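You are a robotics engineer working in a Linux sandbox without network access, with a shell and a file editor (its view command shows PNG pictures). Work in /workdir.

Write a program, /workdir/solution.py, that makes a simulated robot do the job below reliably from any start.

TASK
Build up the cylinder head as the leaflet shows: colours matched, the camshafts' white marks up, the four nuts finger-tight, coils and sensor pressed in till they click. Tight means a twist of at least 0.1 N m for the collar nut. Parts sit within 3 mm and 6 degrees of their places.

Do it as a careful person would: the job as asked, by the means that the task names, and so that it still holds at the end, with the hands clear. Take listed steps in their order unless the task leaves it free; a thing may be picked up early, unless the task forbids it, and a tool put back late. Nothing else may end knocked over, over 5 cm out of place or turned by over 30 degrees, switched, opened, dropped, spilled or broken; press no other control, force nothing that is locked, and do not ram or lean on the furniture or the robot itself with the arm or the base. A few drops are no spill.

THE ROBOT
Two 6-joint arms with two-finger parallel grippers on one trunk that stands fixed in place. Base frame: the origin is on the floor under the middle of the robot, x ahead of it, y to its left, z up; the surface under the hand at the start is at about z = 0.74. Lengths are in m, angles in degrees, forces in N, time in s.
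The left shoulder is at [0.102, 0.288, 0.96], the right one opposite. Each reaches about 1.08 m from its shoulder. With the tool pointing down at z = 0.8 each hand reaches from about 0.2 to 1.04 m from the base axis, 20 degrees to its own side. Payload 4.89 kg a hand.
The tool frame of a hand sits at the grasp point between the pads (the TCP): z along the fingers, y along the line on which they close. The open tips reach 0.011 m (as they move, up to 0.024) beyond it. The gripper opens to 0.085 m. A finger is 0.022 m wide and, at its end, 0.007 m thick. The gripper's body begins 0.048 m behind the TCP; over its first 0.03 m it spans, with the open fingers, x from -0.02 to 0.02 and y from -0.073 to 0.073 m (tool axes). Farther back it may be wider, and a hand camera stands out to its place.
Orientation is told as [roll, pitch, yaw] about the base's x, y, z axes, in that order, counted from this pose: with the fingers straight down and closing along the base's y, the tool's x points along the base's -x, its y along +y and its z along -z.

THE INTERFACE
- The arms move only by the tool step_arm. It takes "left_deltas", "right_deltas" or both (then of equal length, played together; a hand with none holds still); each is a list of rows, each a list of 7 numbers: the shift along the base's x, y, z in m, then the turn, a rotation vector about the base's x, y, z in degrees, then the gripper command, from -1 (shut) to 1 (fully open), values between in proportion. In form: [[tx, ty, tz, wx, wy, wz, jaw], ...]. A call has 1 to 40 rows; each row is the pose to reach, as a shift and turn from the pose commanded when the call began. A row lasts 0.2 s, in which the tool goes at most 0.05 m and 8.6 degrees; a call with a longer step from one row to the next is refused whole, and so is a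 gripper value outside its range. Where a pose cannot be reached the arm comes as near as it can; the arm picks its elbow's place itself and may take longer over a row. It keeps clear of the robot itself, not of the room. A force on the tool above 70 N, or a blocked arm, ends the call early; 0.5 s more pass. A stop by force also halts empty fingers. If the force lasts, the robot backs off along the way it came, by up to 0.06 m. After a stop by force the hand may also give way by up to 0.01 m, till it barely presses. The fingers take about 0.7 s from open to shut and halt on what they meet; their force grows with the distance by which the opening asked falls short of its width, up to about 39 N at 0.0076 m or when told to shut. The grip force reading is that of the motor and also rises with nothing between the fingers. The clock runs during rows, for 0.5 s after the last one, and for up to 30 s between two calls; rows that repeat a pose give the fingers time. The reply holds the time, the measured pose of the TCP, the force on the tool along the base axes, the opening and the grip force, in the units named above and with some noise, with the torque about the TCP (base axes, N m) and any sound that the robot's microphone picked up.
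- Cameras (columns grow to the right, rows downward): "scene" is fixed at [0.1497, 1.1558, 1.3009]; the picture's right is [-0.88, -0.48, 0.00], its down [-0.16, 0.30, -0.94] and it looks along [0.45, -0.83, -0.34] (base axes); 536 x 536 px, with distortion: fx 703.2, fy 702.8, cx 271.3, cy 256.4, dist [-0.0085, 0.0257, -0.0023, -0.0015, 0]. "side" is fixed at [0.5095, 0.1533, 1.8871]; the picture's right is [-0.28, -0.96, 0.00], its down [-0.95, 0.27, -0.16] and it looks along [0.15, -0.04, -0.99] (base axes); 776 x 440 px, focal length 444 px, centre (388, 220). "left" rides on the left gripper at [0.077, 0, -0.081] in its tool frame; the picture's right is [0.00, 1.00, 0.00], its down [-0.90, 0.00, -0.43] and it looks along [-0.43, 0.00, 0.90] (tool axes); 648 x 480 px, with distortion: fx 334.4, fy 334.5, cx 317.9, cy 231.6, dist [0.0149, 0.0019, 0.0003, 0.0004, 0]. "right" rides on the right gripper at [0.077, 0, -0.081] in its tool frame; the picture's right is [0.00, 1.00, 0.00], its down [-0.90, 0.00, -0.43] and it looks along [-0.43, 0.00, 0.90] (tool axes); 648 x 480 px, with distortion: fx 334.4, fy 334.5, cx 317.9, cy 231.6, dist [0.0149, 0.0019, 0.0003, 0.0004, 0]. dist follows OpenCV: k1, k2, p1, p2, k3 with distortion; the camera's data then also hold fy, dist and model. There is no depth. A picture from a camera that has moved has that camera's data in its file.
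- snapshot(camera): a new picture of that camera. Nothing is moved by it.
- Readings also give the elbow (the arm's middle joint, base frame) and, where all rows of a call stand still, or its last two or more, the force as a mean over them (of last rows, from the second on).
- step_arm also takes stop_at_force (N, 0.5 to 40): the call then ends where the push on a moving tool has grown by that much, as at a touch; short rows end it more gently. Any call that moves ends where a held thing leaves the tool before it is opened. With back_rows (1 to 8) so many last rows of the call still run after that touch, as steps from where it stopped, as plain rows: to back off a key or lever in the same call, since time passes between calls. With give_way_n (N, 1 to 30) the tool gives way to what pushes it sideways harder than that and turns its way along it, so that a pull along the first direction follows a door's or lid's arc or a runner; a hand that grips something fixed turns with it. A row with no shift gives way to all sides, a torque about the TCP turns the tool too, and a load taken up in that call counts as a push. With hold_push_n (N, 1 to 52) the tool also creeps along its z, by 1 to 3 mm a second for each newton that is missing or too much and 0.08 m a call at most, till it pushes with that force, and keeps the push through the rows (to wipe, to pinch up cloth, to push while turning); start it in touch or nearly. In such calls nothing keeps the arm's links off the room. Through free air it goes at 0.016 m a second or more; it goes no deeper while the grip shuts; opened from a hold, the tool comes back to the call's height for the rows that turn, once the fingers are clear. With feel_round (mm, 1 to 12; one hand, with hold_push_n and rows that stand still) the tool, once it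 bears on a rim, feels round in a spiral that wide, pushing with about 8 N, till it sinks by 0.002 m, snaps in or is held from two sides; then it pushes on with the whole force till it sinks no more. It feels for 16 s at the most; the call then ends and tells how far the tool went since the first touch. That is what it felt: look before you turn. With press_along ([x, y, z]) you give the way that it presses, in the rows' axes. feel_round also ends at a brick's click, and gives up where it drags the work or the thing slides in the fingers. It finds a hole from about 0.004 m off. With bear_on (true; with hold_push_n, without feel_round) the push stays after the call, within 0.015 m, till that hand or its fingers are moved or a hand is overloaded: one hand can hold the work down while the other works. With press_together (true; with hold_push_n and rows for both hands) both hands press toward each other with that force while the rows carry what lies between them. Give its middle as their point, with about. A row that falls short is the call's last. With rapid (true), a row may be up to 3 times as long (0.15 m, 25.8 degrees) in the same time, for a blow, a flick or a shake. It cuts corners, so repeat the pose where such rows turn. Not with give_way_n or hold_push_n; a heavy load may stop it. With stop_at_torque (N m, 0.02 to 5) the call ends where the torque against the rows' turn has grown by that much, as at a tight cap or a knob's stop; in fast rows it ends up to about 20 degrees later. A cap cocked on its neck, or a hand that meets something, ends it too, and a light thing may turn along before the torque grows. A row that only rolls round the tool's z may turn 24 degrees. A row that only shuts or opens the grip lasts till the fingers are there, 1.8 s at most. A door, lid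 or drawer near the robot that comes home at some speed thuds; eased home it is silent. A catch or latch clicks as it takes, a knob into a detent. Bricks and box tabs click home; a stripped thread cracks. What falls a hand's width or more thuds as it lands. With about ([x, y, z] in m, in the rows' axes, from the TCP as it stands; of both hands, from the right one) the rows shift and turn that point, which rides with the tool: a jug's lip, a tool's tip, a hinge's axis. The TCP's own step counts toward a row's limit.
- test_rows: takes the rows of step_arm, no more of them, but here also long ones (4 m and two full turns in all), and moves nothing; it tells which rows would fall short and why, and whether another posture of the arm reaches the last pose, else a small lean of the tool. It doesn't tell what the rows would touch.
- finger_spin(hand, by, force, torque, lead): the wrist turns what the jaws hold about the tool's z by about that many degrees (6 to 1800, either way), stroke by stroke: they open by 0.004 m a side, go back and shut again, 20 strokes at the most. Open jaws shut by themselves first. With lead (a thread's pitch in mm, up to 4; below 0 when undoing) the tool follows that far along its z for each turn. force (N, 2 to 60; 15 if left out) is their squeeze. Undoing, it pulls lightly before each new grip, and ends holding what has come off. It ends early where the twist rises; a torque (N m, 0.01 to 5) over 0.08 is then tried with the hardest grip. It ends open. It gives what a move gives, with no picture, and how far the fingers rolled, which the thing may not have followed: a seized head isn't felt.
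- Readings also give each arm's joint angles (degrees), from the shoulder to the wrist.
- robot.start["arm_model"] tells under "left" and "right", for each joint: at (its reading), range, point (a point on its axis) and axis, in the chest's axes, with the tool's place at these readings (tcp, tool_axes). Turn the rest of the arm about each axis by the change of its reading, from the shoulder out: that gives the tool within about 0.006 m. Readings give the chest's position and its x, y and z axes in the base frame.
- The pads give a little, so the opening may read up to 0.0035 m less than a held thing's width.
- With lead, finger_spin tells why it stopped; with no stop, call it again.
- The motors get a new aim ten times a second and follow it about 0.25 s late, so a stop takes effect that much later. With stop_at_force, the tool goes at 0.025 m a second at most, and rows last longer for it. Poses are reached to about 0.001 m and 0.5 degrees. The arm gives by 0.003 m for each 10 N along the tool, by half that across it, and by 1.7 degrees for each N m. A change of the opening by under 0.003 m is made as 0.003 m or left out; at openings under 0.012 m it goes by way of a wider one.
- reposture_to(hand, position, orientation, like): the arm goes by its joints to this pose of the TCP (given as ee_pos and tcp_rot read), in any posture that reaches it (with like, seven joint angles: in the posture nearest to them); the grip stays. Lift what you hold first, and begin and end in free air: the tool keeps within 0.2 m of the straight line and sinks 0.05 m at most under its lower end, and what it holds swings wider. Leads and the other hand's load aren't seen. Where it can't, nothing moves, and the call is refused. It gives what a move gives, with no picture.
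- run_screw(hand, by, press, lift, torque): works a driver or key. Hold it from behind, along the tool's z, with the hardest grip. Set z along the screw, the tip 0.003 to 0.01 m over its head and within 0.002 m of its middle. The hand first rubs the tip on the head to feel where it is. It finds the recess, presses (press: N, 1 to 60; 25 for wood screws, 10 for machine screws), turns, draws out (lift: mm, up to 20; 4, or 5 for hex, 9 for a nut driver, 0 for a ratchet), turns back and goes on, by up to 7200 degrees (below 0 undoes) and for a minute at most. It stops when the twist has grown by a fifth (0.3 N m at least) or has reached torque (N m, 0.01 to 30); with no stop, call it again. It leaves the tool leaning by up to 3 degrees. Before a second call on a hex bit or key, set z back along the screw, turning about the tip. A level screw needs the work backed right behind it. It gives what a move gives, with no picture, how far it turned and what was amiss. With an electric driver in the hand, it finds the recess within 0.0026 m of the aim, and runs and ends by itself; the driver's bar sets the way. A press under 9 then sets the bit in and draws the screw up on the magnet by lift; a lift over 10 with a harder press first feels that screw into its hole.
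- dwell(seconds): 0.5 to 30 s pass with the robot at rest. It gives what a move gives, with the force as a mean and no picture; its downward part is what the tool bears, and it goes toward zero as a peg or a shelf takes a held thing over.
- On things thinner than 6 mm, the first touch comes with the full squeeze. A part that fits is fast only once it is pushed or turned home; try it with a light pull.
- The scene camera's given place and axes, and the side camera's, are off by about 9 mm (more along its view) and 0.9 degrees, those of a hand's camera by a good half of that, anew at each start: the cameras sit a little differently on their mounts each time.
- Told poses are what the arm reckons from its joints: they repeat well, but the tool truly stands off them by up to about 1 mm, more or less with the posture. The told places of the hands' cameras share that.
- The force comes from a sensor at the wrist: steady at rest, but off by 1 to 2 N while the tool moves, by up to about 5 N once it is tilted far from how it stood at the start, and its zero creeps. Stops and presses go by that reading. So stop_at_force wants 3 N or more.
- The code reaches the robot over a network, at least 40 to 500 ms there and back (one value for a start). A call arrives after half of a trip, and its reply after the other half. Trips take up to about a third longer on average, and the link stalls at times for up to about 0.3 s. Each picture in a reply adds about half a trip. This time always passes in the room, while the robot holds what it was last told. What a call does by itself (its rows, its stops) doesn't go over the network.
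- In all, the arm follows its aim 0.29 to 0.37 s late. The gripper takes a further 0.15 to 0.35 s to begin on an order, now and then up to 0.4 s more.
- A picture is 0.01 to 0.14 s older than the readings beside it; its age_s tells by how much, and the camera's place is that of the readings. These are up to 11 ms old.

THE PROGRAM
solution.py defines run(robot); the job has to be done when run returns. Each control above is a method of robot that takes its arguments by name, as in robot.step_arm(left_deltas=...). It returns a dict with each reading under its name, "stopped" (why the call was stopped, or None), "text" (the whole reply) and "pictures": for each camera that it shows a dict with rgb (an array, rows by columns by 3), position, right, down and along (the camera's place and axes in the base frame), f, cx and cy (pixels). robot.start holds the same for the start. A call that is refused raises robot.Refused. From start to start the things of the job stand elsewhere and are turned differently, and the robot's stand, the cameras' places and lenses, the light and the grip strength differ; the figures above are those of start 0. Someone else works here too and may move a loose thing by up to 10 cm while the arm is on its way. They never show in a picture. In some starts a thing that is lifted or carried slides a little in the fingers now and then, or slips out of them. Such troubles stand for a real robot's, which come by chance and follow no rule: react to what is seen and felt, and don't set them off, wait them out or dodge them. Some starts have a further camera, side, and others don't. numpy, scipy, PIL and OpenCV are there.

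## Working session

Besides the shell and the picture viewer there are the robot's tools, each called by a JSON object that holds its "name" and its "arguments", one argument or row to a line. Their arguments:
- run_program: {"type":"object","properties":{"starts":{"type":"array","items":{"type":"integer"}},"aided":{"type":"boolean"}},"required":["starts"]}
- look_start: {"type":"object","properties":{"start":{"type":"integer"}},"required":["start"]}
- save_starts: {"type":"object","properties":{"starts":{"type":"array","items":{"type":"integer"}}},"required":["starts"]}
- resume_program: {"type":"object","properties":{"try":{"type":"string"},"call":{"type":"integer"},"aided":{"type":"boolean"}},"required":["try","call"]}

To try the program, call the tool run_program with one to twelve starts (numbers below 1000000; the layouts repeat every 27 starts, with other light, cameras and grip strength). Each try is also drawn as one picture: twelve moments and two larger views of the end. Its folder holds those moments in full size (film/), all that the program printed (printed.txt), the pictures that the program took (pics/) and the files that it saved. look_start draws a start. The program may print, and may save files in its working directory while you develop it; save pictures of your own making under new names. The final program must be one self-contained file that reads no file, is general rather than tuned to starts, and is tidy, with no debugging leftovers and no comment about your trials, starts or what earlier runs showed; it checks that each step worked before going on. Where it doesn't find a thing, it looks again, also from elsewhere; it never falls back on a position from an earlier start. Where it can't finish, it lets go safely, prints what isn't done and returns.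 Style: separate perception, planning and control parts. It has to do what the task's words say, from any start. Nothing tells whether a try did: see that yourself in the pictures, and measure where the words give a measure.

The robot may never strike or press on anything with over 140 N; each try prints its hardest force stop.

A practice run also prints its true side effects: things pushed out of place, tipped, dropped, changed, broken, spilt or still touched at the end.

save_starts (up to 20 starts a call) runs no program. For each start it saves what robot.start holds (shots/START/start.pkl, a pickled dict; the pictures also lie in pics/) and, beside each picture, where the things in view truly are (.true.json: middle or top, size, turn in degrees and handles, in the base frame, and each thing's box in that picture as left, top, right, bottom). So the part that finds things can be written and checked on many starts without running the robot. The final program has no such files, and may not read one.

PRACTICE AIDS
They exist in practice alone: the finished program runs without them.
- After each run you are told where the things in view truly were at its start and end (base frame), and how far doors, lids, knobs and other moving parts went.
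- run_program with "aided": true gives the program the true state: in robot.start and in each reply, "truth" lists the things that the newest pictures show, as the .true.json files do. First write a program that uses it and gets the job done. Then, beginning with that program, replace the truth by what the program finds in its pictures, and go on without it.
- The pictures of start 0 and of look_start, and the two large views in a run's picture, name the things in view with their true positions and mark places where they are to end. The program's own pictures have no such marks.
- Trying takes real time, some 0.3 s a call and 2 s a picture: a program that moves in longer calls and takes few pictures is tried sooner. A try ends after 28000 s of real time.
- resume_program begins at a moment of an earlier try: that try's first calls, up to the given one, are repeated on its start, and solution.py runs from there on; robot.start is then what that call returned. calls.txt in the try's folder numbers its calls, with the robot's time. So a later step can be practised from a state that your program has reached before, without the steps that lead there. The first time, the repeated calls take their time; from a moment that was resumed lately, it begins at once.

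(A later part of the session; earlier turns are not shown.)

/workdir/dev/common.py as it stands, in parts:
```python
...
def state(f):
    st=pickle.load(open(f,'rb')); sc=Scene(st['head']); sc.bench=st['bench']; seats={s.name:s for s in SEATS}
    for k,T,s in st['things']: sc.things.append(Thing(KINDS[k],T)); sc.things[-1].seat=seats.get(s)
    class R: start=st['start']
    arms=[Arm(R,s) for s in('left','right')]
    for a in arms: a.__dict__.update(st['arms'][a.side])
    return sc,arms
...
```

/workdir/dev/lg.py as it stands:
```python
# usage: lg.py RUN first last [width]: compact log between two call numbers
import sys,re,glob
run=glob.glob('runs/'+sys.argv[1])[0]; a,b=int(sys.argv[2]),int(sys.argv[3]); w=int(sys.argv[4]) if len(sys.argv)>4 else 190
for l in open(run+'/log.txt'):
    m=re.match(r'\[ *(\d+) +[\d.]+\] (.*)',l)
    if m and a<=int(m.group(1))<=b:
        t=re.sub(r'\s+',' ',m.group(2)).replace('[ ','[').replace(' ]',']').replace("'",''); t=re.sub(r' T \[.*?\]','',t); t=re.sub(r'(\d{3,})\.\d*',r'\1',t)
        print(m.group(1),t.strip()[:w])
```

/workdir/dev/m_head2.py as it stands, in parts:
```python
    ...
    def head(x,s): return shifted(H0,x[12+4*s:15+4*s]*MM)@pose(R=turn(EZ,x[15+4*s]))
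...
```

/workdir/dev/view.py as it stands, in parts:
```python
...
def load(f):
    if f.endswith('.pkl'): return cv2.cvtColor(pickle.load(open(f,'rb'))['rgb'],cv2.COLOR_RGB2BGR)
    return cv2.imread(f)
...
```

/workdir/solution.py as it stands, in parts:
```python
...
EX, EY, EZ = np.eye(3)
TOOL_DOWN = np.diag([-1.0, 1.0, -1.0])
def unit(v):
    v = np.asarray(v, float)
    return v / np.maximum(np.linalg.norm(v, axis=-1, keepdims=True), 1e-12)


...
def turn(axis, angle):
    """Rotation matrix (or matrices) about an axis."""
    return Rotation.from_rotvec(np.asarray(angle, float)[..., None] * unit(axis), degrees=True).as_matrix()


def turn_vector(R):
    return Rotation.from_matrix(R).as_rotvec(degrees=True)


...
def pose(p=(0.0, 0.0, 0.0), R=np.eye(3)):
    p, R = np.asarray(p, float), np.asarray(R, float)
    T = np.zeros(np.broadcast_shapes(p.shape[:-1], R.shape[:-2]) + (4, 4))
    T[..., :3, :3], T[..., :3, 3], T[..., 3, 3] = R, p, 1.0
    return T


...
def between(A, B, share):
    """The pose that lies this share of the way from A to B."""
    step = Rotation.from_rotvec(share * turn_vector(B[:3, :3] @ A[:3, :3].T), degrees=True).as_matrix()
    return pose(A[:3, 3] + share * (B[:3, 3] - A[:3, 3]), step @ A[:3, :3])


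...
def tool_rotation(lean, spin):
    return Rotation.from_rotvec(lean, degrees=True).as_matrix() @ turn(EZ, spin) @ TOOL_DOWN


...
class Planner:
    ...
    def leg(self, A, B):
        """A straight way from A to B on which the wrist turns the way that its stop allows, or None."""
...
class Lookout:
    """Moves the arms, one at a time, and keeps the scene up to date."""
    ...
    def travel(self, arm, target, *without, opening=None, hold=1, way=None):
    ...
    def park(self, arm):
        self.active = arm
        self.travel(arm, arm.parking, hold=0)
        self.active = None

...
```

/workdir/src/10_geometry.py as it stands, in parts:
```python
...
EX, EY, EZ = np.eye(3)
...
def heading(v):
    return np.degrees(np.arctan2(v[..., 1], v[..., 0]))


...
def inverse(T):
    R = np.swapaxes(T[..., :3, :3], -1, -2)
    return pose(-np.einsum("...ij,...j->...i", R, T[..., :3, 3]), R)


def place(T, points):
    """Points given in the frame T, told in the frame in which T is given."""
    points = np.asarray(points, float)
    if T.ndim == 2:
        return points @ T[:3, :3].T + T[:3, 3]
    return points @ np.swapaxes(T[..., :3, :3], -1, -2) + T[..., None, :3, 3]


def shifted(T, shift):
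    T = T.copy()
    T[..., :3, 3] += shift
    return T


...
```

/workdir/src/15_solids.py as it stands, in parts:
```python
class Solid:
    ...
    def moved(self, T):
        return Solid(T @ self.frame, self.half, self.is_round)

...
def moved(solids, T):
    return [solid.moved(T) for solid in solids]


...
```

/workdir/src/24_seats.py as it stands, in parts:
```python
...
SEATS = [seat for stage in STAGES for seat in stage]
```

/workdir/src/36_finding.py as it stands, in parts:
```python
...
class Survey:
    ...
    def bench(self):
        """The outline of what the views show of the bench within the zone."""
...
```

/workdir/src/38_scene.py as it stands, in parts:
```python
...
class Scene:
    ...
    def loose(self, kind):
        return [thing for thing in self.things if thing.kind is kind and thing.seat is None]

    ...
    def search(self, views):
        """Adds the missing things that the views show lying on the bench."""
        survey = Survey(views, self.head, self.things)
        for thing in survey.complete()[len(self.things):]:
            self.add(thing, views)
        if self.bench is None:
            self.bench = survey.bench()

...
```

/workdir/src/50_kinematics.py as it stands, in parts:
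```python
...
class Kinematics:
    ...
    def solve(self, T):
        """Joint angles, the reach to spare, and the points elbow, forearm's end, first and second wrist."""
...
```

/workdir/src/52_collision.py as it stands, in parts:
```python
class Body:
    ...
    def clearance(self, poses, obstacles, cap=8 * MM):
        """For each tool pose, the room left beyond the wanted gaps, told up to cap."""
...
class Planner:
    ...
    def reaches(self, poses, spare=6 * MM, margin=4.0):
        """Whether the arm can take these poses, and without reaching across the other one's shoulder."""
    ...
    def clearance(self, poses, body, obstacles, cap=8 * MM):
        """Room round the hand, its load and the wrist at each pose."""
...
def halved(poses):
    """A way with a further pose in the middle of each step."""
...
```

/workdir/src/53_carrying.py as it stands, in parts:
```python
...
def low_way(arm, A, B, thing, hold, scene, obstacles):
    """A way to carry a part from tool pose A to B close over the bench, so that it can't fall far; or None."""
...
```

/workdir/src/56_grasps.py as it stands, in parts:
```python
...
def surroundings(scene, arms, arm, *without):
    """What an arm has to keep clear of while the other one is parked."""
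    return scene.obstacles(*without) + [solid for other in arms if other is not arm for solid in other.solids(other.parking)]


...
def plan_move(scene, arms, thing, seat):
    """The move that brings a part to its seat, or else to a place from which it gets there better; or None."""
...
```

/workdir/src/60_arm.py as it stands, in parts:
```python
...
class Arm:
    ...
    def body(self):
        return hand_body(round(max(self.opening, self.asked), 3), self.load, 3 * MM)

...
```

```bash
cd /workdir; grep -l "ODD: no low way" runs/0{19,20,21}*/log.txt | while read f; do echo $f $(grep -c "ODD: no low way" $f); done; cat > dev/t_low.py <<'EOF'
exec(open('/workdir/dev/common.py').read())
sc,arms=state(sys.argv[1]); seat={s.name:s for s in SEATS}[sys.argv[2]]
for thing in sc.loose(seat.kind):
    move=plan_move(sc,arms,thing,seat); arm=move.arm
    print(thing.middle*1000, arm.side, move.final, place(move.goal,thing.kind.middle)*1000, 'wrist',arm.kinematics.solve(move.take)[0][5], arm.kinematics.solve(move.goal@move.hold)[0][5])
    arm.load=tuple(moved(thing.kind.solids,inverse(move.hold))); arm.opening=arm.asked=move.width
    A=shifted(move.take,0.012*EZ); B=shifted(move.goal@move.hold,0.012*EZ)
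    obstacles=surroundings(sc,arms,arm,thing)
    kc=arm.planner.keeps_clear
    def kc2(poses,body,obs,room):
        r=kc(poses,body,obs,room); P=halved(halved(poses)); c=arm.planner.clearance(P,body,obs,0.02); i=np.argmin(c)
        print('  keeps_clear',r,len(poses),'min',c.min()*1000,'at',i,len(P),P[i][:3,3]*1000,'ends',c[[0,-1]]*1000, 'body only',body.clearance(P,obs,0.02).min()*1000); return r
    arm.planner.keeps_clear=kc2
    w=low_way(arm,A,B,thing,move.hold,sc,obstacles); print(None if w is None else (len(w), w[:,2,3].max()))
    arm.planner.keeps_clear=kc
print(sc.head[:3,3], heading(sc.head[:3,0])); print(sc.bench[:,0])
for t in sc.things:
    if t.seat is None: print(t.kind.name,t.middle*1000)
EOF
python3 dev/t_low.py runs/021_start147/state_coil2.pkl "coil 2"
```

```text
runs/020_start137/log.txt 2
runs/020_start139/log.txt 1
runs/020_start141/log.txt 1
runs/020_start142/log.txt 1
runs/020_start145/log.txt 1
runs/020_start146/log.txt 1
runs/021_start147/log.txt 1
runs/021_start151/log.txt 1
runs/021_start154/log.txt 2
runs/021_start156/log.txt 1
runs/021_start157/log.txt 2
runs/021_start158/log.txt 1
[ 786.42 -428.98  753.69] right False [655.15 184.71 752.52] wrist -20.918691541166595 -142.91377892256668
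  keeps_clear False 60 min -8.06858387222066 at 40 237 [ 714.21 -404.16  784.45] ends [9.26 8.7 ] body only 4.869394884589431
None
[ 0.77 -0.03  0.81] -90.04522511883012
[[ 1.2   0.39]
 [ 1.13  0.39]
 [ 0.99  0.39]
 [ 0.58  0.39]
 [ 0.56  0.39]
 [ 0.55  0.27]
 [ 0.55  0.26]
 [ 0.55  0.21]
 [ 0.56 -0.53]
 [ 0.57 -0.54]
 [ 0.6  -0.57]
 [ 0.61 -0.58]
 [ 0.62 -0.58]
 [ 0.64 -0.58]
 [ 0.66 -0.58]
 [ 1.01 -0.58]
 [ 1.15 -0.58]
 [ 1.2  -0.58]
 [ 1.2  -0.56]
 [ 1.2  -0.52]
 [ 1.2  -0.24]
 [ 1.2   0.37]
 [ 1.2   0.38]]
leaflet [1185.02   47.23  871.17]
coil [ 786.42 -428.98  753.69]
block [ 804.83 -345.03  756.04]
cradle [839.18 249.83 757.57]
```

```bash
cd /workdir; python3 dev/lg.py 021_start147 409 436 210; cat dev/pics.py
```

```text
409 . look right 103
409 track nut 2 0.87 79 [-0.04 0.37 0.36 1.68 0.28 -0.78]
409 FOUND nut [683 -135 746] [-0.02 -0. 1.] 0.88 stage 0
409 TROUBLE a nut was not where it had been
410 . r 33 [679 -127 910] [0. 0. 5.] F [0.1 -1. -0.5] w 85.1 0.1
411 . r 13 [681 -102 875] [-6.9 12.1 59.4] F [-1.2 0. -0.7] w 85.1 0.1
412 . look right 104
412 track nut 1 0.88 51 [-0.12 -0.06 -0.02 -0.07 -0.03 -1.12]
412 inspected nut [683 -135 746] [-0.01 -0. 1.]
412 == nut 4 right cost 3.6 final False lean 24 24 to [0. 0. 1.]
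413 . r 1 [681 -102 895] [-6.9 12.1 59.4] F [-0.8 -0.1 -1.8] w 85.1 0.0
414 . r 1 [681 -102 895] [-6.9 12.1 59.4] F [-1.3 -0.4 -1.] w 30.4 0.2
415 . r 4 [681 -102 925] [-6.9 12. 59.4] F [-0.9 -0.5 -1.3] w 30.4 0.2
415 TROUBLE no free way
416 . r 20 [327 -688 1179] [-0.2 0. -44.9] F [-0.7 -1.2 -0.6] w 30.4 0.1
417 . l 1 [328 688 1180] [0. -0.1 44.9] F [-0.6 -0.6 0.1] w 85.1 0.1
418 . l 25 [685 -94.8 878] [-7. 11.8 59.] F [-1.1 -0.2 1.1] w 85.1 0.0
419 . look left 105
419 track nut 1 0.88 51 [-0.28 0.02 -0.05 -0.03 -0.01 0.24]
419 inspected nut [682 -135 746] [-0.01 -0. 1.]
419 == nut 4 left cost 3.8 final False lean 24 24 to [0. 0. 1.]
420 . l 1 [685 -94.5 899] [-7. 11.8 59.] F [-0.9 -0.5 0.5] w 85.1 0.1
421 . l 1 [685 -94.6 899] [-7. 11.8 59.] F [-0.7 -0.4 0.7] w 30.4 0.0
422 . l 4 [686 -94.7 929] [-7. 11.8 59.] F [-1.2 -0.2 0.4] w 30.4 0.0
422 TROUBLE no free way
423 . l 1 [686 -94.7 929] [-7. 11.8 59.] F [-1.3 -0.3 0.2] w 85.1 0.1
424 . l 29 [644 -168 928] [11.7 18.8 -105] F [-0.8 -0.2 -2.3] w 85.1 0.0
425 . l 11 [636 -182 824] [-2.6 28.1 -140] F [-0.5 -0.4 -2.4] w 85.1 0.1
426 . look left 106
426 track nut 1 0.88 52 [0.2 0.39 -0.07 0.05 -0.09 2.24]
426 inspected nut [683 -134 746] [-0.01 -0. 1.]
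426 == nut 4 left cost 4.6 final False lean 24 24 to [0. 0. 1.]
427 . l 1 [636 -182 825] [-2.8 28. -140] F [-0.4 -0.4 -2.1] w 30.4 0.0
428 . l 4 [679 -140 798] [-0.7 24.5 -130] F [-0.4 -0.3 -2.] w 30.4 0.1
429 . look left 107
429 track nut 2 0.88 52 [0.01 0.01 -0.06 0.05 -0.07 0.01]
429 last look [0.02 0.02 -0.06]
430 . l 7 {stop_at_force: 5} [679 -140 771] [-0.8 24.5 -130] F [-0.4 -0.2 -2.] w 30.4 0.1
431 . l 1 [679 -140 771] [-0.8 24.5 -130] F [-2.4 0.6 -1.6] w 18.9 36.8
431 MISSED False 0.0189 0.014400000000000001
432 . l 1 [679 -140 771] [-0.8 24.5 -130] F [-0.2 -0.1 -2.1] w 30.4 0.1
433 . l 4 [679 -140 816] [-0.8 24.5 -130] F [-0.6 -0.6 -3.1] w 30.4 0.2
434 . l 4 [679 -141 847] [-0.8 24.4 -130] F [-2. -3.4 -2.6] w 30.4 0.3
434 TROUBLE no free way
435 . l 39 [344 649 1180] [0.3 -1.3 36.1] F [-0.4 -1.1 -0.5] w 30.4 0.0
436 . l 2 [329 689 1179] [-0.1 0. 44.9] F [-0.7 -0.8 -0.4] w 30.4 0.0
# usage: pics.py RUN cols scale idx... : pictures of a run by look index, with known things drawn (suffix d), cropped (idx@x0,y0,x1,y1)
exec(open('dev/common.py').read())
run,cols,sc=glob.glob('runs/'+sys.argv[1])[0],int(sys.argv[2]),float(sys.argv[3]); ims=[]
for a in sys.argv[4:]:
    a,*c=a.split('@'); v=run_views(run,idx=[int(a.rstrip('d'))])[0]
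    im=draw(v,[Thing(KINDS[k],T) for k,T,s in v.rec['things']] if a.endswith('d') else [],max(sc,1))
    if c: x0,y0,x1,y1=(int(int(q)*max(sc,1)) for q in c[0].split(',')); im=im[y0:y1,x0:x1]
    im=np.ascontiguousarray(cv2.resize(im,None,fx=min(sc,1),fy=min(sc,1),interpolation=cv2.INTER_AREA)); cv2.putText(im,a,(3,14),0,0.5,(255,255,0)); ims.append(im)
sheet(ims,cols,'pics/a.png')
```

```bash
cd /workdir; python3 dev/pics.py 021_start147 2 1 104d 107d; ls runs/021_start147 | head -40 | tr '\n' ' '
```

```text
calls.txt film film.png log.txt pics printed.txt rec.pkl solution.py state_bluecamshaft.pkl state_bluetappet1.pkl state_bluetappet2.pkl state_bluetappet3.pkl state_bluetappet4.pkl state_bridge1.pkl state_bridge2.pkl state_coil1.pkl state_coil2.pkl state_nut1.pkl state_nut2.pkl state_nut3.pkl state_nut4.pkl state_redcamshaft.pkl state_redtappet1.pkl state_redtappet2.pkl state_redtappet3.pkl state_redtappet4.pkl state_sensor.pkl 
```

View /workdir/pics/a.png

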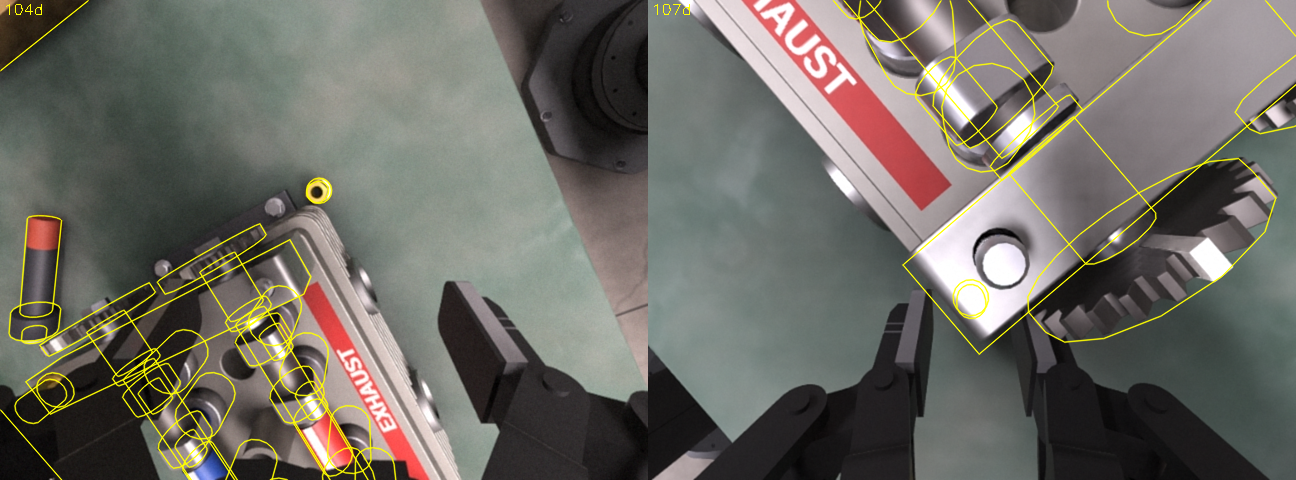

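```bash
cd /workdir; python3 dev/lg.py 021_start147 583 591 170; python3 dev/lg.py 021_start147 610 618 170 | grep -E "w [0-9]" | cut -c1-120; python3 dev/pics.py 021_start147 4 4 104@280,150,360,230 106@280,150,360,230 103@280,150,360,230 102@280,150,360,230
```

```text
583 . look left 148
583 track nut 1 0.96 50 [-0.24 0.06 -0.06 0.08 -0.1 -1.27]
583 inspected nut [682 -135 747] [-0.02 0. 1.]
583 == nut 4 left cost 8.9 final False lean 46 46 to [0. 0. 1.]
584 . l 1 [614 -205 844] [-4.5 41.8 -141] F [-0.2 -0.9 -2.7] w 30.1 0.1
585 . l 5 [675 -146 795] [-1.6 45.9 -131] F [-0.3 -0.6 -2.9] w 30.1 0.0
586 . look left 149
586 track nut 1 0.98 52 [0.17 0.39 -0.1 -0.02 -0.28 2.2]
586 track nut 2 0.95 102 [0.04 -0.03 -0.45 0.08 -0.29 -0.76]
586 last look [0.28 0.37 -0.55]
587 . l 7 {stop_at_force: 5} [675 -145 769] [-0.8 46.1 -129] F [0.3 -0.8 -2.9] w 30.1 0.0
588 . l 1 [673 -146 770] [-0.8 46. -129] F [-2.6 -2.6 -2.4] w 12.9 37.2
589 . l 5 {stop_at_force: 30} [673 -146 780] [-1. 45.9 -129] F [-3. -2.5 -5.9] w 12.9 36.5
590 . l 40 [646 -152 782] [-0.7 46.1 -129] F [0.3 -1.2 -3.2] w 0.0 29.7 stopped in row 17 (left hand): the held thing left the tool; the commanded pose is now the measured on
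590 TROUBLE the left arm did not get to its pose (stopped in row 17 (left hand): the held thing left the tool; the commanded pose is now the measured one)
590 DROPPED nut [654 -141 759]
591 . l 5 [645 -151 832] [-0.8 46. -129] F [0.2 -1.2 -3.8] w 0.0 29.6
611 . l 1 [603 -182 836] [17.2 -39. -26.2] F [-1.2 -1.1 0.6] w 33.6 0.1
612 . l 5 [639 -170 793] [1. -45.4 -21.8] F [-1.9 -0.7 1.4] w 33.6 0.0
614 . l 7 {stop_at_force: 5} [640 -170 768] [0.3 -45.5 -21.3] F [-2. -0.4 2.2] w 33.6 0.1
615 . l 1 [640 -170 767] [0.3 -45.5 -21.3] F [-1.3 -0.8 2.2] w 16.4 37.1
616 . l 5 {stop_at_force: 30} [640 -170 779] [0.3 -45.5 -21.3] F [-1.7 -0.8 1.] w 16.4 37.1
617 . l 31 [673 184 782] [-0.2 37. 0.1] F [0.1 -1.8 -0.2] w 16.4 37.0
```

View /workdir/pics/a.png

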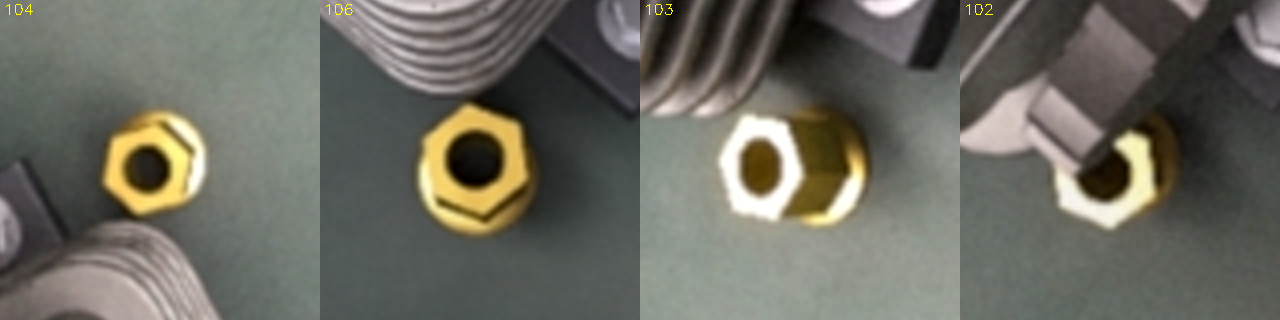

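```bash
cd /workdir; grep -n "out of reach" runs/021_start152/log.txt | head -3 | cut -c1-420; grep -c "out of reach" runs/021_start152/log.txt; grep -l "out of reach" runs/0{1[5-9],2}*/log.txt | while read f; do echo $f $(grep -c "out of reach" $f); done;  python3 dev/sum.py -v 021_start152 | cut -c1-900 | tail -5
```

```text
763:[499 1697.0]     .  r 7 {'stop_at_force': 5} [351.7  83.3 795.7] [  0.   60.1 179.9] F [-2.  -0.4  0. ] T [ 0.04 -0.17  0.05] w 39.6 0.0 right hand out of reach, approached as far as the arm can: row 1 (row 1: the arm would meet the robot's body; short by 0.005 m and 0.0 degrees)
768:[503 1707.1]     .  r 29  [ 337.7 -381.5 1044.7] [-17.3 -16.9  47. ] F [-0.4  0.7 -1. ] T [-0.09 -0.11 -0.06] w 40.0 0.0 right hand out of reach, approached as far as the arm can: row 24 (row 24: the arm would meet the robot's body; short by 0.014 m and 4.0 degrees)
770:[504 1708.0]     .  r 17  [ 337.6 -381.4 1044.6] [-17.3 -16.9  47.1] F [-0.4  0.6 -1.2] T [-0.08 -0.11 -0.05] w 40.0 0.1 right hand out of reach, approached as far as the arm can: row 1 (row 1: the arm would meet the robot's body; short by 0.01 m and 3.0 degrees)
10
runs/015_start3/log.txt 1
runs/016_start44/log.txt 1
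runs/017_start70/log.txt 7
runs/017_start71/log.txt 20
runs/018_start98/log.txt 66
runs/020_start145/log.txt 1
runs/021_start152/log.txt 10
 #nut 1: <400> spun 2153 twist 2010
 #nut 2: <421> spun 2168 twist 2339
 #nut 3: <439> spun 2151 twist 2186
 #nut 4: <444> == nut 4 right cost 2.3 final False lean 12 12 to [0. 0. 1.] <473> spun 2168 twist 2231
 #sensor: <478> == right cost 1.3 final False lean 1 0 to [1. 0. 0.] <500> MISSED False 0.0 0.023600000000000003 <503> TROUBLE the right arm did not get to its pose (the arm fell short) <504> TROUBLE the right arm did not get to its pose (None) <505> TROUBLE the right arm did not get to its pose (None) <506> TROUBLE the right arm did not get to its pose (None) <507> TROUBLE the right arm did not get to its pose (None) <508> TROUBLE the right arm did not get to its pose (None) <509> TROUBLE the right arm did not get to its pose (None) <510> TROUBLE the right arm did not get to its pose (None) <511> TROUBLE the right arm did not get to its pose (None) <> if not globals().get('_DROPS'): return _fill(self, seat) <> AttributeError: 'bool' object has no attribute 'any' <511> real time 1548 cpu 104
```

```bash
cd /workdir; grep -h "out of reach" runs/0*/log.txt | sed -E 's/F \[.*w [0-9.]+ [0-9.]+//' | awk '{ $1=""; $2=""; print }' | cut -c1-260 | sort | uniq | awk 'NR%4==1' | head -30
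```

```text
  . l 12 [ 242.7 385.9 1083.4] [ -0.1 -13.7 -32.6] left hand out of reach, approached as far as the arm can: row 1 (row 1: the arm can't take that pose from this posture; short by 0.017 m and 1.0 degrees) | stops so far: 3, the hardest at 70 N
  . l 14 [ 244. 388.5 1084.2] [ -0.1 -13.8 -32.1] left hand out of reach, approached as far as the arm can: row 1 (row 1: the arm would meet the robot's body; short by 0.01 m and 2.0 degrees) | stops so far: 4, the hardest at 70 N
  . l 15 [ 253.2 420.7 1089.9] [ 0.1 -13.6 -26.5] left hand out of reach, approached as far as the arm can: row 2 (row 2: the arm would meet the robot's body; short by 0.019 m and 6.0 degrees) | stops so far: 2, the hardest at 70 N
  . l 17 [ 271.2 426.3 1104.8] [-5.2 -5.3 -0.5] left hand out of reach, approached as far as the arm can: row 9 (row 9: the arm would meet the robot's body; short by 0.014 m and 2.0 degrees) | stops so far: 1, the hardest at 70 N
  . l 23 [ 261.9 417.9 1123.3] [-9.3 -1.6 36.7] left hand out of reach, approached as far as the arm can: row 8 (row 8: the arm would meet the robot's body; short by 0.015 m and 1.0 degrees) | stops so far: 1, the hardest at 70 N
  . l 33 [ 317.2 -281.5 933.5] [ -8.5 -7.6 -41.2] left hand out of reach, approached as far as the arm can: row 27 (row 27: the arm would meet the other arm; short by 0.034 m and 3.0 degrees)
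  . l 6 [ 330.7 -494.8 828.6] [-12.2 -11.4 -65.2] left hand out of reach, approached as far as the arm can: row 3 (row 3: the arm would meet the other arm; short by 0.005 m and 1.0 degrees)
  . l 6 [ 331.4 -495. 828. ] [-12.2 -11.4 -65.5] left hand out of reach, approached as far as the arm can: row 3 (row 3: the arm would meet the other arm; short by 0.005 m and 1.0 degrees)
  . l 7 [ 244. 401.1 1087.9] [ 0. -13.6 -28.1] left hand out of reach, approached as far as the arm can: row 2 (row 2: the arm can't take that pose from this posture; short by 0.028 m and 2.0 degrees) | stops so far: 2, the hardest at 70 N
  . l 7 [ 331. -494.1 828.6] [-12. -11.3 -65.7] left hand out of reach, approached as far as the arm can: row 4 (row 4: the arm would meet the other arm; short by 0.012 m and 4.0 degrees)
  . l 8 [ 252.9 420.5 1090.1] [ 0.1 -13.6 -26.5] left hand out of reach, approached as far as the arm can: row 1 (row 1: the arm would meet the robot's body; short by 0.013 m and 3.0 degrees) | stops so far: 2, the hardest at 70 N
  . l 9 [ 317.9 -281.5 933.6] [ -8.5 -7.6 -41.2] left hand out of reach, approached as far as the arm can: row 1 (row 1: the arm would meet the other arm; short by 0.015 m and 3.0 degrees)
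  . r 10 [ 161.1 -626.1 908.3] [ 5.9 -6.8 -29.1] right hand out of reach, approached as far as the arm can: row 8 (row 8: the arm would meet the robot's body; short by 0.012 m and 8.0 degrees)
  . r 10 [ 262.7 -488.5 1132.3] [ 0.7 -8.9 -4.5] right hand out of reach, approached as far as the arm can: row 1 (row 1: the arm would meet the robot's body; short by 0.017 m and 3.0 degrees)
  . r 14 [ 243.3 -459.2 1090.7] [ 2.2 -0.6 -28.1] right hand out of reach, approached as far as the arm can: row 1 (row 1: the arm would meet the robot's body; short by 0.005 m and 3.0 degrees) | stops so far: 1, the hardest at 70 N
  . r 16 [ 244.1 -458.5 1090.7] [ 1.8 -0.7 -28. ] right hand out of reach, approached as far as the arm can: row 2 (row 2: the arm would meet the robot's body; short by 0.009 m and 5.0 degrees) | stops so far: 1, the hardest at 70 N
  . r 20 [ 239.2 -446.8 1116.2] [ 0.7 -1.8 -22.7] right hand out of reach, approached as far as the arm can: row 1 (row 1: the arm would meet the robot's body; short by 0.01 m and 3.0 degrees) | stops so far: 1, the hardest at 70 N
  . r 23 [ 262.4 -489.1 1132.3] [ 0.7 -8.9 -4.5] right hand out of reach, approached as far as the arm can: row 1 (row 1: the arm would meet the robot's body; short by 0.011 m and 3.0 degrees)
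  . r 29 [ 337.7 -381.5 1044.7] [-17.3 -16.9 47. ] right hand out of reach, approached as far as the arm can: row 24 (row 24: the arm would meet the robot's body; short by 0.014 m and 4.0 degrees)
  . r 3 {'hold_push_n': 10, 'press_along': [0, 0, -1], 'feel_round': 2.5} [732.9 -66.8 879.9] [-0.3 30.7 1.2] right hand out of reach, approached as far as the arm can: row 3 (row 3: joint 3 at its end (1 is at the shoulder); short by 0.0 m and 0.0 degrees) | 
  . r 7 [ 243.3 -459.2 1090.7] [ 2.2 -0.6 -28.1] right hand out of reach, approached as far as the arm can: row 1 (row 1: the arm would meet the robot's body; short by 0.006 m and 3.0 degrees) | stops so far: 1, the hardest at 70 N
  . r 9 [ 243.3 -459.2 1090.7] [ 2.2 -0.6 -28.1] right hand out of reach, approached as far as the arm can: row 1 (row 1: the arm would meet the robot's body; short by 0.019 m and 2.0 degrees) | stops so far: 1, the hardest at 70 N
```

```bash
cd /workdir; cat > dev/probe_self.py <<'EOF'

import pickle
def log(*a): pass
def run(robot):
    job = Lookout(robot); rng = np.random.default_rng(int(robot.start['pictures']['left']['rgb'].sum())); data = []
    for arm in job.all_arms: job.park(arm)
    for arm in job.all_arms:
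        s = np.sign(arm.kinematics.shoulder[1])
        job.travel(arm, pose([0.6, 0.25 * s, 1.15], TOOL_DOWN))
        for n in range(450):
            for _ in range(200):
                p = np.array([rng.uniform(0.05, 0.6), s * rng.uniform(-0.55, 0.8), rng.uniform(0.76, 1.2)])
                lean = rng.uniform(0, 66) * rng.choice([0.4, 1]) * turn(EZ, rng.uniform(0, 360)) @ EX
                B = pose(p, tool_rotation(lean, rng.uniform(-180, 180)))
                via = pose(p + unit((p - arm.kinematics.shoulder * [0, 0.5, 0]) * [1, 1, 0]) * 0.2, B[:3, :3])
                j, left, _ = arm.kinematics.solve(B)
                if left > 0.01 and abs(j[4] - 90) < 70 and left < 0.75:
                    a = arm.planner.leg(arm.aim, via)
                    if a is not None: break
            a = a[::-1][::3][::-1]
            poses = np.concatenate([a, [between(a[-1], B, u) for u in np.linspace(0, 1, 15)[1:]]])[-40:]
            turns = turn_vector(poses[:, :3, :3] @ arm.aim[:3, :3].T)
            rows = np.column_stack([poses[:, :3, 3] - arm.aim[:3, 3], turns, np.ones(len(poses))])
            try: rep = robot.test_rows(**{f"{arm.side}_deltas": rows.tolist()})
            except robot.Refused as e: rep = {'text': 'REFUSED ' + str(e)}
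            data.append((arm.side, poses, {k: v for k, v in rep.items() if k != 'pictures'}))
        job.park(arm)
    pickle.dump((robot.start, data), open('self.pkl', 'wb'))
    print(data[0][2])
EOF
cat src/*.py dev/probe_self.py > solution.py
```

```text
(no output)
```

{"name": "run_program", "arguments": {
  "starts": [152]
}}

```text
start 152: the program ran to its end; ended at 115 s after 906 calls; force stops 0; side effects: none; picture: runs/022_start152/film.png
truly, at the start (base frame, m): red-dot tappet middle [0.432, 0.04, 0.752], turned 175.0 degrees; red-dot tappet middle [0.322, -0.084, 0.752], turned 158.0 degrees; red-dot tappet middle [0.326, -0.233, 0.752], turned 49.0 degrees; red-dot tappet middle [0.33, 0.053, 0.752], turned 80.0 degrees; red-band camshaft middle [0.504, 0.042, 0.771], turned -90.0 degrees; blue-dot tappet middle [0.371, -0.002, 0.752], turned -90.0 degrees; blue-dot tappet middle [0.699, 0.03, 0.752], turned -78.0 degrees; blue-dot tappet middle [0.309, 0.112, 0.752], turned -77.0 degrees; blue-dot tappet middle [0.383, 0.179, 0.752], turned -63.0 degrees; blue-band camshaft middle [0.576, 0.042, 0.771], turned -90.0 degrees; bearing bridge middle [0.434, -0.435, 0.75], turned 74.0 degrees; bearing bridge middle [0.468, -0.64, 0.75], turned -117.0 degrees; collar nut middle [0.352, -0.666, 0.747], turned -88.0 degrees; collar nut middle [0.311, -0.513, 0.747], turned 48.0 degrees; collar nut middle [0.643, -0.301, 0.747], turned -152.0 degrees; collar nut middle [0.472, -0.363, 0.747], turned 166.0 degrees
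truly, at the end (base frame, m): red-dot tappet middle [0.432, 0.04, 0.752], turned 175.0 degrees; red-dot tappet middle [0.322, -0.084, 0.752], turned 158.0 degrees; red-dot tappet middle [0.326, -0.233, 0.752], turned 49.0 degrees; red-dot tappet middle [0.33, 0.053, 0.752], turned 80.0 degrees; red-band camshaft middle [0.504, 0.042, 0.771], turned -90.0 degrees; blue-dot tappet middle [0.371, -0.002, 0.752], turned -90.0 degrees; blue-dot tappet middle [0.699, 0.03, 0.752], turned -78.0 degrees; blue-dot tappet middle [0.309, 0.112, 0.752], turned -77.0 degrees; blue-dot tappet middle [0.383, 0.179, 0.752], turned -63.0 degrees; blue-band camshaft middle [0.576, 0.042, 0.771], turned -90.0 degrees; bearing bridge middle [0.434, -0.435, 0.75], turned 74.0 degrees; bearing bridge middle [0.468, -0.64, 0.75], turned -117.0 degrees; collar nut middle [0.352, -0.666, 0.747], turned -88.0 degrees; collar nut middle [0.311, -0.513, 0.747], turned 48.0 degrees; collar nut middle [0.643, -0.301, 0.747], turned -152.0 degrees; collar nut middle [0.472, -0.363, 0.747], turned 166.0 degrees
{'stopped': None, 'text': 'every row is in reach', 'every row is in reach': ''}
```

```bash
cd /workdir; cat > dev/t_self.py <<'EOF'
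exec(open('/workdir/dev/common.py').read())
import re, collections
start,data=pickle.load(open('runs/022_start152/self.pkl','rb'))
c=collections.Counter(re.sub(r'[0-9.]+','#',d[2]['text'])[:230] for d in data)
for k,v in c.most_common(12): print(v,k)
print([d[2] for d in data if 'body' in d[2]['text']][:2])
EOF
python3 dev/t_self.py
```

```text
513 every row is in reach
19 right hand would fall short: row #, #, #, #, #, #, #, #, #, #, #, #, #, #, # (row #: joint # at its end (# is at the shoulder); short by # m and # degrees; another posture of the arm reaches the last pose)
16 left hand would fall short: row #, #, #, #, #, #, #, #, #, #, #, #, #, #, #, # (row #: joint # at its end (# is at the shoulder); short by # m and # degrees; another posture of the arm reaches the last pose)
13 right hand would fall short: row #, #, #, #, #, #, #, #, #, #, #, #, #, #, #, #, # (row #: the arm would meet the other arm; short by # m and # degrees; no clear posture reaches the last pose from here)
12 left hand would fall short: row #, #, #, #, #, #, #, #, #, #, #, #, #, #, # (row #: joint # at its end (# is at the shoulder); short by # m and # degrees; another posture of the arm reaches the last pose)
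11 right hand would fall short: row #, #, #, #, #, #, #, #, #, #, #, #, #, #, #, # (row #: joint # at its end (# is at the shoulder); short by # m and # degrees; another posture of the arm reaches the last pose)
10 left hand would fall short: row #, #, #, #, #, #, #, #, #, #, #, #, #, #, #, #, # (row #: joint # at its end (# is at the shoulder); short by # m and # degrees; another posture of the arm reaches the last pose)
8 left hand would fall short: row #, #, #, #, #, #, #, #, #, #, #, #, #, #, #, #, # (row #: the arm would meet the other arm; short by # m and # degrees; no clear posture reaches the last pose from here)
8 left hand would fall short: row #, #, #, #, #, #, #, #, #, #, #, #, #, #, #, #, #, # (row #: the arm would meet the other arm; short by # m and # degrees; no clear posture reaches the last pose from here)
8 left hand would fall short: row #, # (row #: joint # at its end (# is at the shoulder); short by # m and # degrees; another posture of the arm reaches the last pose)
7 left hand would fall short: row #, #, #, #, #, #, #, #, #, # (row #: joint # at its end (# is at the shoulder); short by # m and # degrees; another posture of the arm reaches the last pose)
7 right hand would fall short: row #, # (row #: joint # at its end (# is at the shoulder); short by # m and # degrees; another posture of the arm reaches the last pose)
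[{'stopped': None, 'text': "left hand would fall short: row 4, 5, 6, 7, 8, 9, 10, 11, 12, 13, 14, 15, 16, 17, 18 (row 4: the arm would meet the robot's body; short by 0.063 m and 8.0 degrees; no clear posture reaches the last pose from here)", 'left hand would fall short': "row 4, 5, 6, 7, 8, 9, 10, 11, 12, 13, 14, 15, 16, 17, 18 (row 4: the arm would meet the robot's body; short by 0.063 m and 8.0 degrees; no clear posture reaches the last pose from here)"}, {'stopped': None, 'text': "left hand would fall short: row 4, 5, 6, 7, 8, 9, 10, 11, 12, 13, 14, 15, 16, 17, 18, 19, 20 (row 4: the arm would meet the robot's body; short by 0.035 m and 4.0 degrees; no clear posture reaches the last pose from here)", 'left hand would fall short': "row 4, 5, 6, 7, 8, 9, 10, 11, 12, 13, 14, 15, 16, 17, 18, 19, 20 (row 4: the arm would meet the robot's body; short by 0.035 m and 4.0 degrees; no clear posture reaches the last pose from here)"}]
```

```bash
cd /workdir; cat > dev/t_self.py <<'EOF'
exec(open('/workdir/dev/common.py').read())
import re, collections
start,data=pickle.load(open('runs/022_start152/self.pkl','rb'))
class R: pass
R.start=start; arms={s:Arm(R,s) for s in('left','right')}
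print(arms['left'].kinematics.limits.T, arms['left'].kinematics.shoulder, start['chest position'])
rows=[]
for side,P,rep in data:
    t=rep['text']; m=re.search(r'\(row (\d+): ([^;]*); short by ([0-9.]+) m and ([0-9.]+)',t)
    k=int(m.group(1))-1 if m else len(P)
    if t.startswith('REF'): continue
    for i in range(min(k+1,len(P))): rows.append((side,P[i],'ok' if i<k else m.group(2)[:32], 0 if i<k else float(m.group(3))))
print(collections.Counter(r[2] for r in rows))
out=[]
for side,T,lab,short in rows:
    a=arms[side]; j,left,pts=a.kinematics.solve(T); s=np.sign(a.kinematics.shoulder[1])
    out.append((lab,j,left,pts*[1,s,1],T[:3,3]*[1,s,1],a.planner.reaches(T,1e-3,0.5),short,side,T))
pickle.dump(out,open('/tmp/self_rows.pkl','wb'))
print('my reaches true but fails:',collections.Counter(o[0] for o in out if o[5]))
for o in out:
    if o[5] and o[0]!='ok' and o[6]<0.03: print(o[7][0],o[0][18:],np.round(o[1]).astype(int),round(o[2],2),np.round(o[3][[0,1,3]]*1000).astype(int).tolist(),np.round(o[4]*1000).astype(int),o[6])
EOF
python3 dev/t_self.py | head -70
```

```text
[[-170.  -95.    2.  -66. -170. -175.]
 [ 170.  112.  164.  273.  170.  175.]] [0.06 0.42 0.96] [-0.0001, 0.0, 0.9601]
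Counter({'ok': 13711, 'joint 3 at its end (1 is at the ': 127, 'the arm would meet the other arm': 92, 'joint 6 at its end (1 is at the ': 88, "the arm would meet the robot's b": 77, "the arm can't take that pose fro": 2, 'joint 3, 6 at its end (1 is at t': 1})
my reaches true but fails: Counter({'ok': 13453, 'joint 6 at its end (1 is at the ': 78, "the arm would meet the robot's b": 36, 'the arm would meet the other arm': 18, 'joint 3 at its end (1 is at the ': 5, "the arm can't take that pose fro": 2})
l  (1 is at the  [-72  -1 129 130  84 113] 0.46 [[58, 415, 1385], [154, 708, 1143], [312, 761, 1147]] [338 761 906] 0.013
l  (1 is at the  [  58   12  104  125  151 -136] 0.32 [[108, 343, 1375], [292, 45, 1199], [230, -109, 1213]] [ 418  -12 1096] 0.004
l  (1 is at the  [-57  17  80 102  80 138] 0.19 [[129, 526, 1366], [343, 851, 1318], [509, 861, 1327]] [ 556  855 1090] 0.008
l  (1 is at the  [-88 -14 109  93  85  96] 0.34 [[56, 318, 1373], [72, 708, 1341], [210, 803, 1338]] [ 229  795 1097] 0.017
l  (1 is at the  [  47   15   87  111  129 -152] 0.23 [[133, 342, 1372], [395, 62, 1290], [364, -102, 1307]] [ 497  -19 1122] 0.004
l  the other arm [ 60  20  85 118  94  85] 0.22 [[131, 296, 1360], [320, -33, 1257], [252, -184, 1279]] [ 291 -221 1043] 0.014
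l  the other arm [ 66  13  97 109  92 147] 0.27 [[100, 332, 1374], [252, -4, 1240], [172, -150, 1237]] [ 178 -141  996] 0.025
l  (1 is at the  [  32    6   87   93  106 -152] 0.22 [[96, 397, 1383], [428, 188, 1366], [441, 22, 1367]] [ 479   77 1134] 0.003
l  (1 is at the  [-33  -5 125 119  98 160] 0.44 [[26, 398, 1383], [311, 586, 1192], [469, 529, 1192]] [450 557 952] 0.003
l  (1 is at the  [-73   0 108  67  78 110] 0.33 [[60, 419, 1385], [172, 776, 1266], [322, 807, 1200]] [ 325  644 1022] 0.012
l  the robot's b [-95 -77 151  90  75 -60] 0.61 [[95, 7, 1053], [63, 381, 1165], [189, 488, 1194]] [247 560 970] 0.005
l  (1 is at the  [-58  11  88  89  86 135] 0.23 [[105, 491, 1377], [312, 818, 1316], [478, 830, 1298]] [ 468  785 1061] 0.007
l  the other arm [ 58  54  46  89  68 110] 0.06 [[245, 128, 1208], [451, -197, 1137], [391, -352, 1117]] [ 291 -362  897] 0.016
l  the robot's b [-47 -53 135  87  88  48] 0.5 [[-169, 170, 1217], [93, 456, 1273], [259, 439, 1282]] [ 283  449 1042] 0.009
l  (1 is at the  [-83 -25 115 105  90 106] 0.38 [[38, 240, 1345], [85, 630, 1347], [229, 710, 1374]] [ 236  773 1140] 0.014
l  (1 is at the  [  31   20   70  105  125 -160] 0.15 [[187, 344, 1359], [524, 144, 1357], [538, -21, 1382]] [ 653   73 1191] 0.003
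l  (1 is at the  [-93 -31 134  90  89 103] 0.5 [[70, 204, 1326], [52, 585, 1236], [181, 689, 1212]] [189 632 977] 0.014
l  (1 is at the  [-21 -17 107  91  90 168] 0.33 [[-55, 377, 1367], [312, 516, 1363], [453, 426, 1364]] [ 455  427 1122] 0.002
l  (1 is at the  [  65   13  104  124   90 -119] 0.31 [[100, 335, 1375], [248, 19, 1197], [169, -128, 1209]] [ 184 -154  969] 0.012
l  (1 is at the  [-30 -38 136 100  91 153] 0.51 [[-168, 290, 1295], [169, 483, 1240], [323, 416, 1243]] [ 326  423 1001] 0.004
l  (1 is at the  [-42   7 105  78  79 137] 0.32 [[101, 456, 1382], [372, 698, 1234], [523, 653, 1178]] [454 528 982] 0.006
l  (1 is at the  [-71 -20 106  81  82 116] 0.32 [[12, 283, 1360], [141, 652, 1389], [301, 702, 1381]] [ 327  674 1142] 0.011
l  (1 is at the  [-68  14  75  62 102 117] 0.17 [[98, 513, 1373], [248, 875, 1384], [406, 907, 1340]] [ 320  829 1128] 0.015
l  (1 is at the  [-92 -39 121  67  80  90] 0.41 [[71, 154, 1292], [55, 542, 1346], [185, 644, 1320]] [ 227  584 1089] 0.014
l  (1 is at the  [-52  18 101 113 100 134] 0.3 [[141, 524, 1364], [351, 794, 1172], [518, 790, 1161]] [467 796 924] 0.01
l  the robot's b [ -44  -83  146   88   53 -107] 0.58 [[-242, 125, 1009], [8, 369, 1187], [166, 336, 1229]] [ 327  289 1055] 0.014
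l  (1 is at the  [-43  23  71 101  56 151] 0.15 [[182, 532, 1352], [469, 797, 1322], [633, 766, 1334]] [ 743  683 1135] 0.004
l  the robot's b [-73 -29 148  86 132 -83] 0.59 [[-1, 222, 1331], [100, 550, 1141], [253, 590, 1087]] [ 69 544 936] 0.012
l  (1 is at the  [-86 -10 110 101  94 102] 0.35 [[55, 343, 1378], [81, 729, 1312], [221, 820, 1314]] [ 202  826 1073] 0.017
l  the robot's b [-38 -53 110  39  76 -40] 0.35 [[-209, 211, 1215], [50, 412, 1431], [207, 365, 1401]] [ 187  276 1177] 0.004
l  (1 is at the  [  48   15   91  112   92 -134] 0.25 [[132, 339, 1371], [383, 58, 1263], [349, -105, 1273]] [ 373 -117 1033] 0.008
l  (1 is at the  [  46    9   84   90   79 -135] 0.21 [[104, 374, 1380], [378, 94, 1359], [352, -71, 1353]] [ 310  -92 1116] 0.009
l  (1 is at the  [  11   34   98  153   91 -170] 0.28 [[295, 375, 1311], [581, 321, 1049], [647, 172, 1085]] [734 160 859] 0.002
l  the robot's b [-115  -65  139   77   89  -68] 0.53 [[220, 69, 1140], [64, 412, 1249], [144, 558, 1255]] [ 140  573 1014] 0.012
l  the robot's b [ 83   9 109 156 133 151] 0.34 [[68, 356, 1380], [110, 10, 1200], [-13, -83, 1262]] [ 165 -172 1125] 0.014
l  (1 is at the  [-50  -5 123 112  91 135] 0.42 [[34, 390, 1383], [259, 656, 1203], [426, 646, 1194]] [407 631 953] 0.008
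l  the robot's b [-74 -60 147 110 128  92] 0.59 [[-40, 66, 1172], [66, 443, 1190], [220, 495, 1228]] [  95  605 1053] 0.015
l  that pose fro [-100  -74  129   63  105 -138] 0.47 [[130, 18, 1080], [74, 338, 1300], [184, 457, 1312]] [ 117  476 1081] 0.006
l  (1 is at the  [-50 -26 129 103  92 133] 0.46 [[-58, 279, 1343], [186, 572, 1252], [353, 563, 1252]] [ 345  568 1010] 0.007
l  (1 is at the  [-50 -20 120  75  92 135] 0.41 [[-35, 306, 1358], [212, 602, 1290], [373, 586, 1247]] [ 301  512 1029] 0.007
l  (1 is at the  [-55  39  92  80 120 141] 0.25 [[214, 639, 1290], [384, 881, 1033], [530, 855, 956]] [337 791 824] 0.011
l  (1 is at the  [-84  19 112 111  92 112] 0.36 [[74, 557, 1362], [104, 853, 1107], [247, 933, 1074]] [230 854 846] 0.016
l  (1 is at the  [  47   32  106  102   45 -151] 0.33 [[212, 257, 1322], [390, 65, 1031], [348, -86, 973]] [ 155 -129  832] 0.007
l  (1 is at the  [-38  25 112 143 133 154] 0.36 [[203, 530, 1345], [412, 692, 1056], [573, 646, 1066]] [487 788 890] 0.004
l  the robot's b [ -51  -53  134   87   95 -102] 0.5 [[-152, 155, 1216], [90, 458, 1277], [257, 451, 1288]] [ 255  486 1048] 0.006
l  (1 is at the  [-51  34  91 118  70 129] 0.25 [[209, 605, 1313], [410, 854, 1086], [576, 847, 1072]] [620 772 846] 0.01
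l  (1 is at the  [-50  23  57  75  86 135] 0.1 [[165, 545, 1353], [413, 840, 1426], [580, 830, 1419]] [ 580  807 1178] 0.007
l  the robot's b [ 11 -46 146  91  84  51] 0.58 [[-242, 481, 1253], [137, 404, 1187], [207, 254, 1171]] [165 237 933] 0.006
l  the robot's b [ 80 -10 111  59 142   8] 0.35 [[47, 492, 1379], [114, 112, 1305], [-5, 16, 1238]] [ 166  146 1127] 0.012
l  the robot's b [-113  -64  138   77   98  -98] 0.53 [[211, 70, 1149], [61, 418, 1251], [144, 563, 1256]] [ 108  558 1017] 0.007
l  the robot's b [ -28  -19  137   70  109 -131] 0.52 [[-62, 356, 1362], [245, 517, 1178], [366, 429, 1103]] [179 420 950] 0.007
l  (1 is at the  [-84 -17 108  87  83 103] 0.34 [[47, 298, 1367], [88, 688, 1358], [231, 773, 1350]] [ 258  752 1111] 0.015
l  (1 is at the  [-48 -33 125  82 108 149] 0.44 [[-96, 246, 1315], [166, 538, 1306], [332, 522, 1290]] [ 251  545 1063] 0.006
l  (1 is at the  [-66 -19 106  86  97 117] 0.33 [[1, 291, 1361], [164, 648, 1381], [327, 683, 1379]] [ 298  691 1139] 0.011
l  the other arm [ 59  22  77  88 123 -40] 0.18 [[141, 284, 1355], [341, -48, 1294], [276, -201, 1276]] [ 371 -101 1077] 0.012
l  the robot's b [-58 -56 138  83  97 -43] 0.52 [[-128, 122, 1197], [79, 450, 1254], [245, 463, 1256]] [ 223  481 1015] 0.011
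l  (1 is at the  [-86 -23 149 117  74 101] 0.6 [[49, 257, 1352], [70, 572, 1120], [211, 661, 1104]] [277 619 875] 0.011
l  (1 is at the  [  22   49   34   54  139 -145] 0.04 [[359, 298, 1236], [720, 151, 1282], [750, -6, 1233]] [ 747  192 1093] 0.015
l  the robot's b [-109  -58  151   93   87  -62] 0.61 [[176, 77, 1183], [50, 448, 1162], [145, 586, 1161]] [156 588 920] 0.015
l  (1 is at the  [-77   1  95  54 130 133] 0.26 [[61, 424, 1385], [148, 804, 1348], [296, 847, 1282]] [ 116  763 1143] 0.011
l  (1 is at the  [-58  -1  84  72  92 135] 0.21 [[57, 415, 1385], [266, 743, 1430], [431, 754, 1410]] [ 400  718 1173] 0.008
l  the robot's b [ 49  21 128 125 102 -50] 0.46 [[161, 302, 1356], [290, 152, 1018], [248, -5, 977]] [223 102 761] 0.007
l  the robot's b [-13  60 152 271 110 105] 0.62 [[419, 500, 1172], [214, 454, 841], [294, 335, 927]] [467 456 809] 0.012
l  (1 is at the  [-78 -46 143 135  90 107] 0.56 [[-6, 119, 1253], [77, 499, 1206], [225, 547, 1268]] [ 256  694 1078] 0.011
l  (1 is at the  [-72  -9 119 102  78 123] 0.4 [[40, 359, 1380], [154, 709, 1246], [312, 762, 1232]] [349 714 997] 0.01
r  the robot's b [ 33   5 144 131  92 138] 0.56 [[93, 399, 1383], [261, 291, 1046], [269, 127, 1014]] [208 175 785] 0.011
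```

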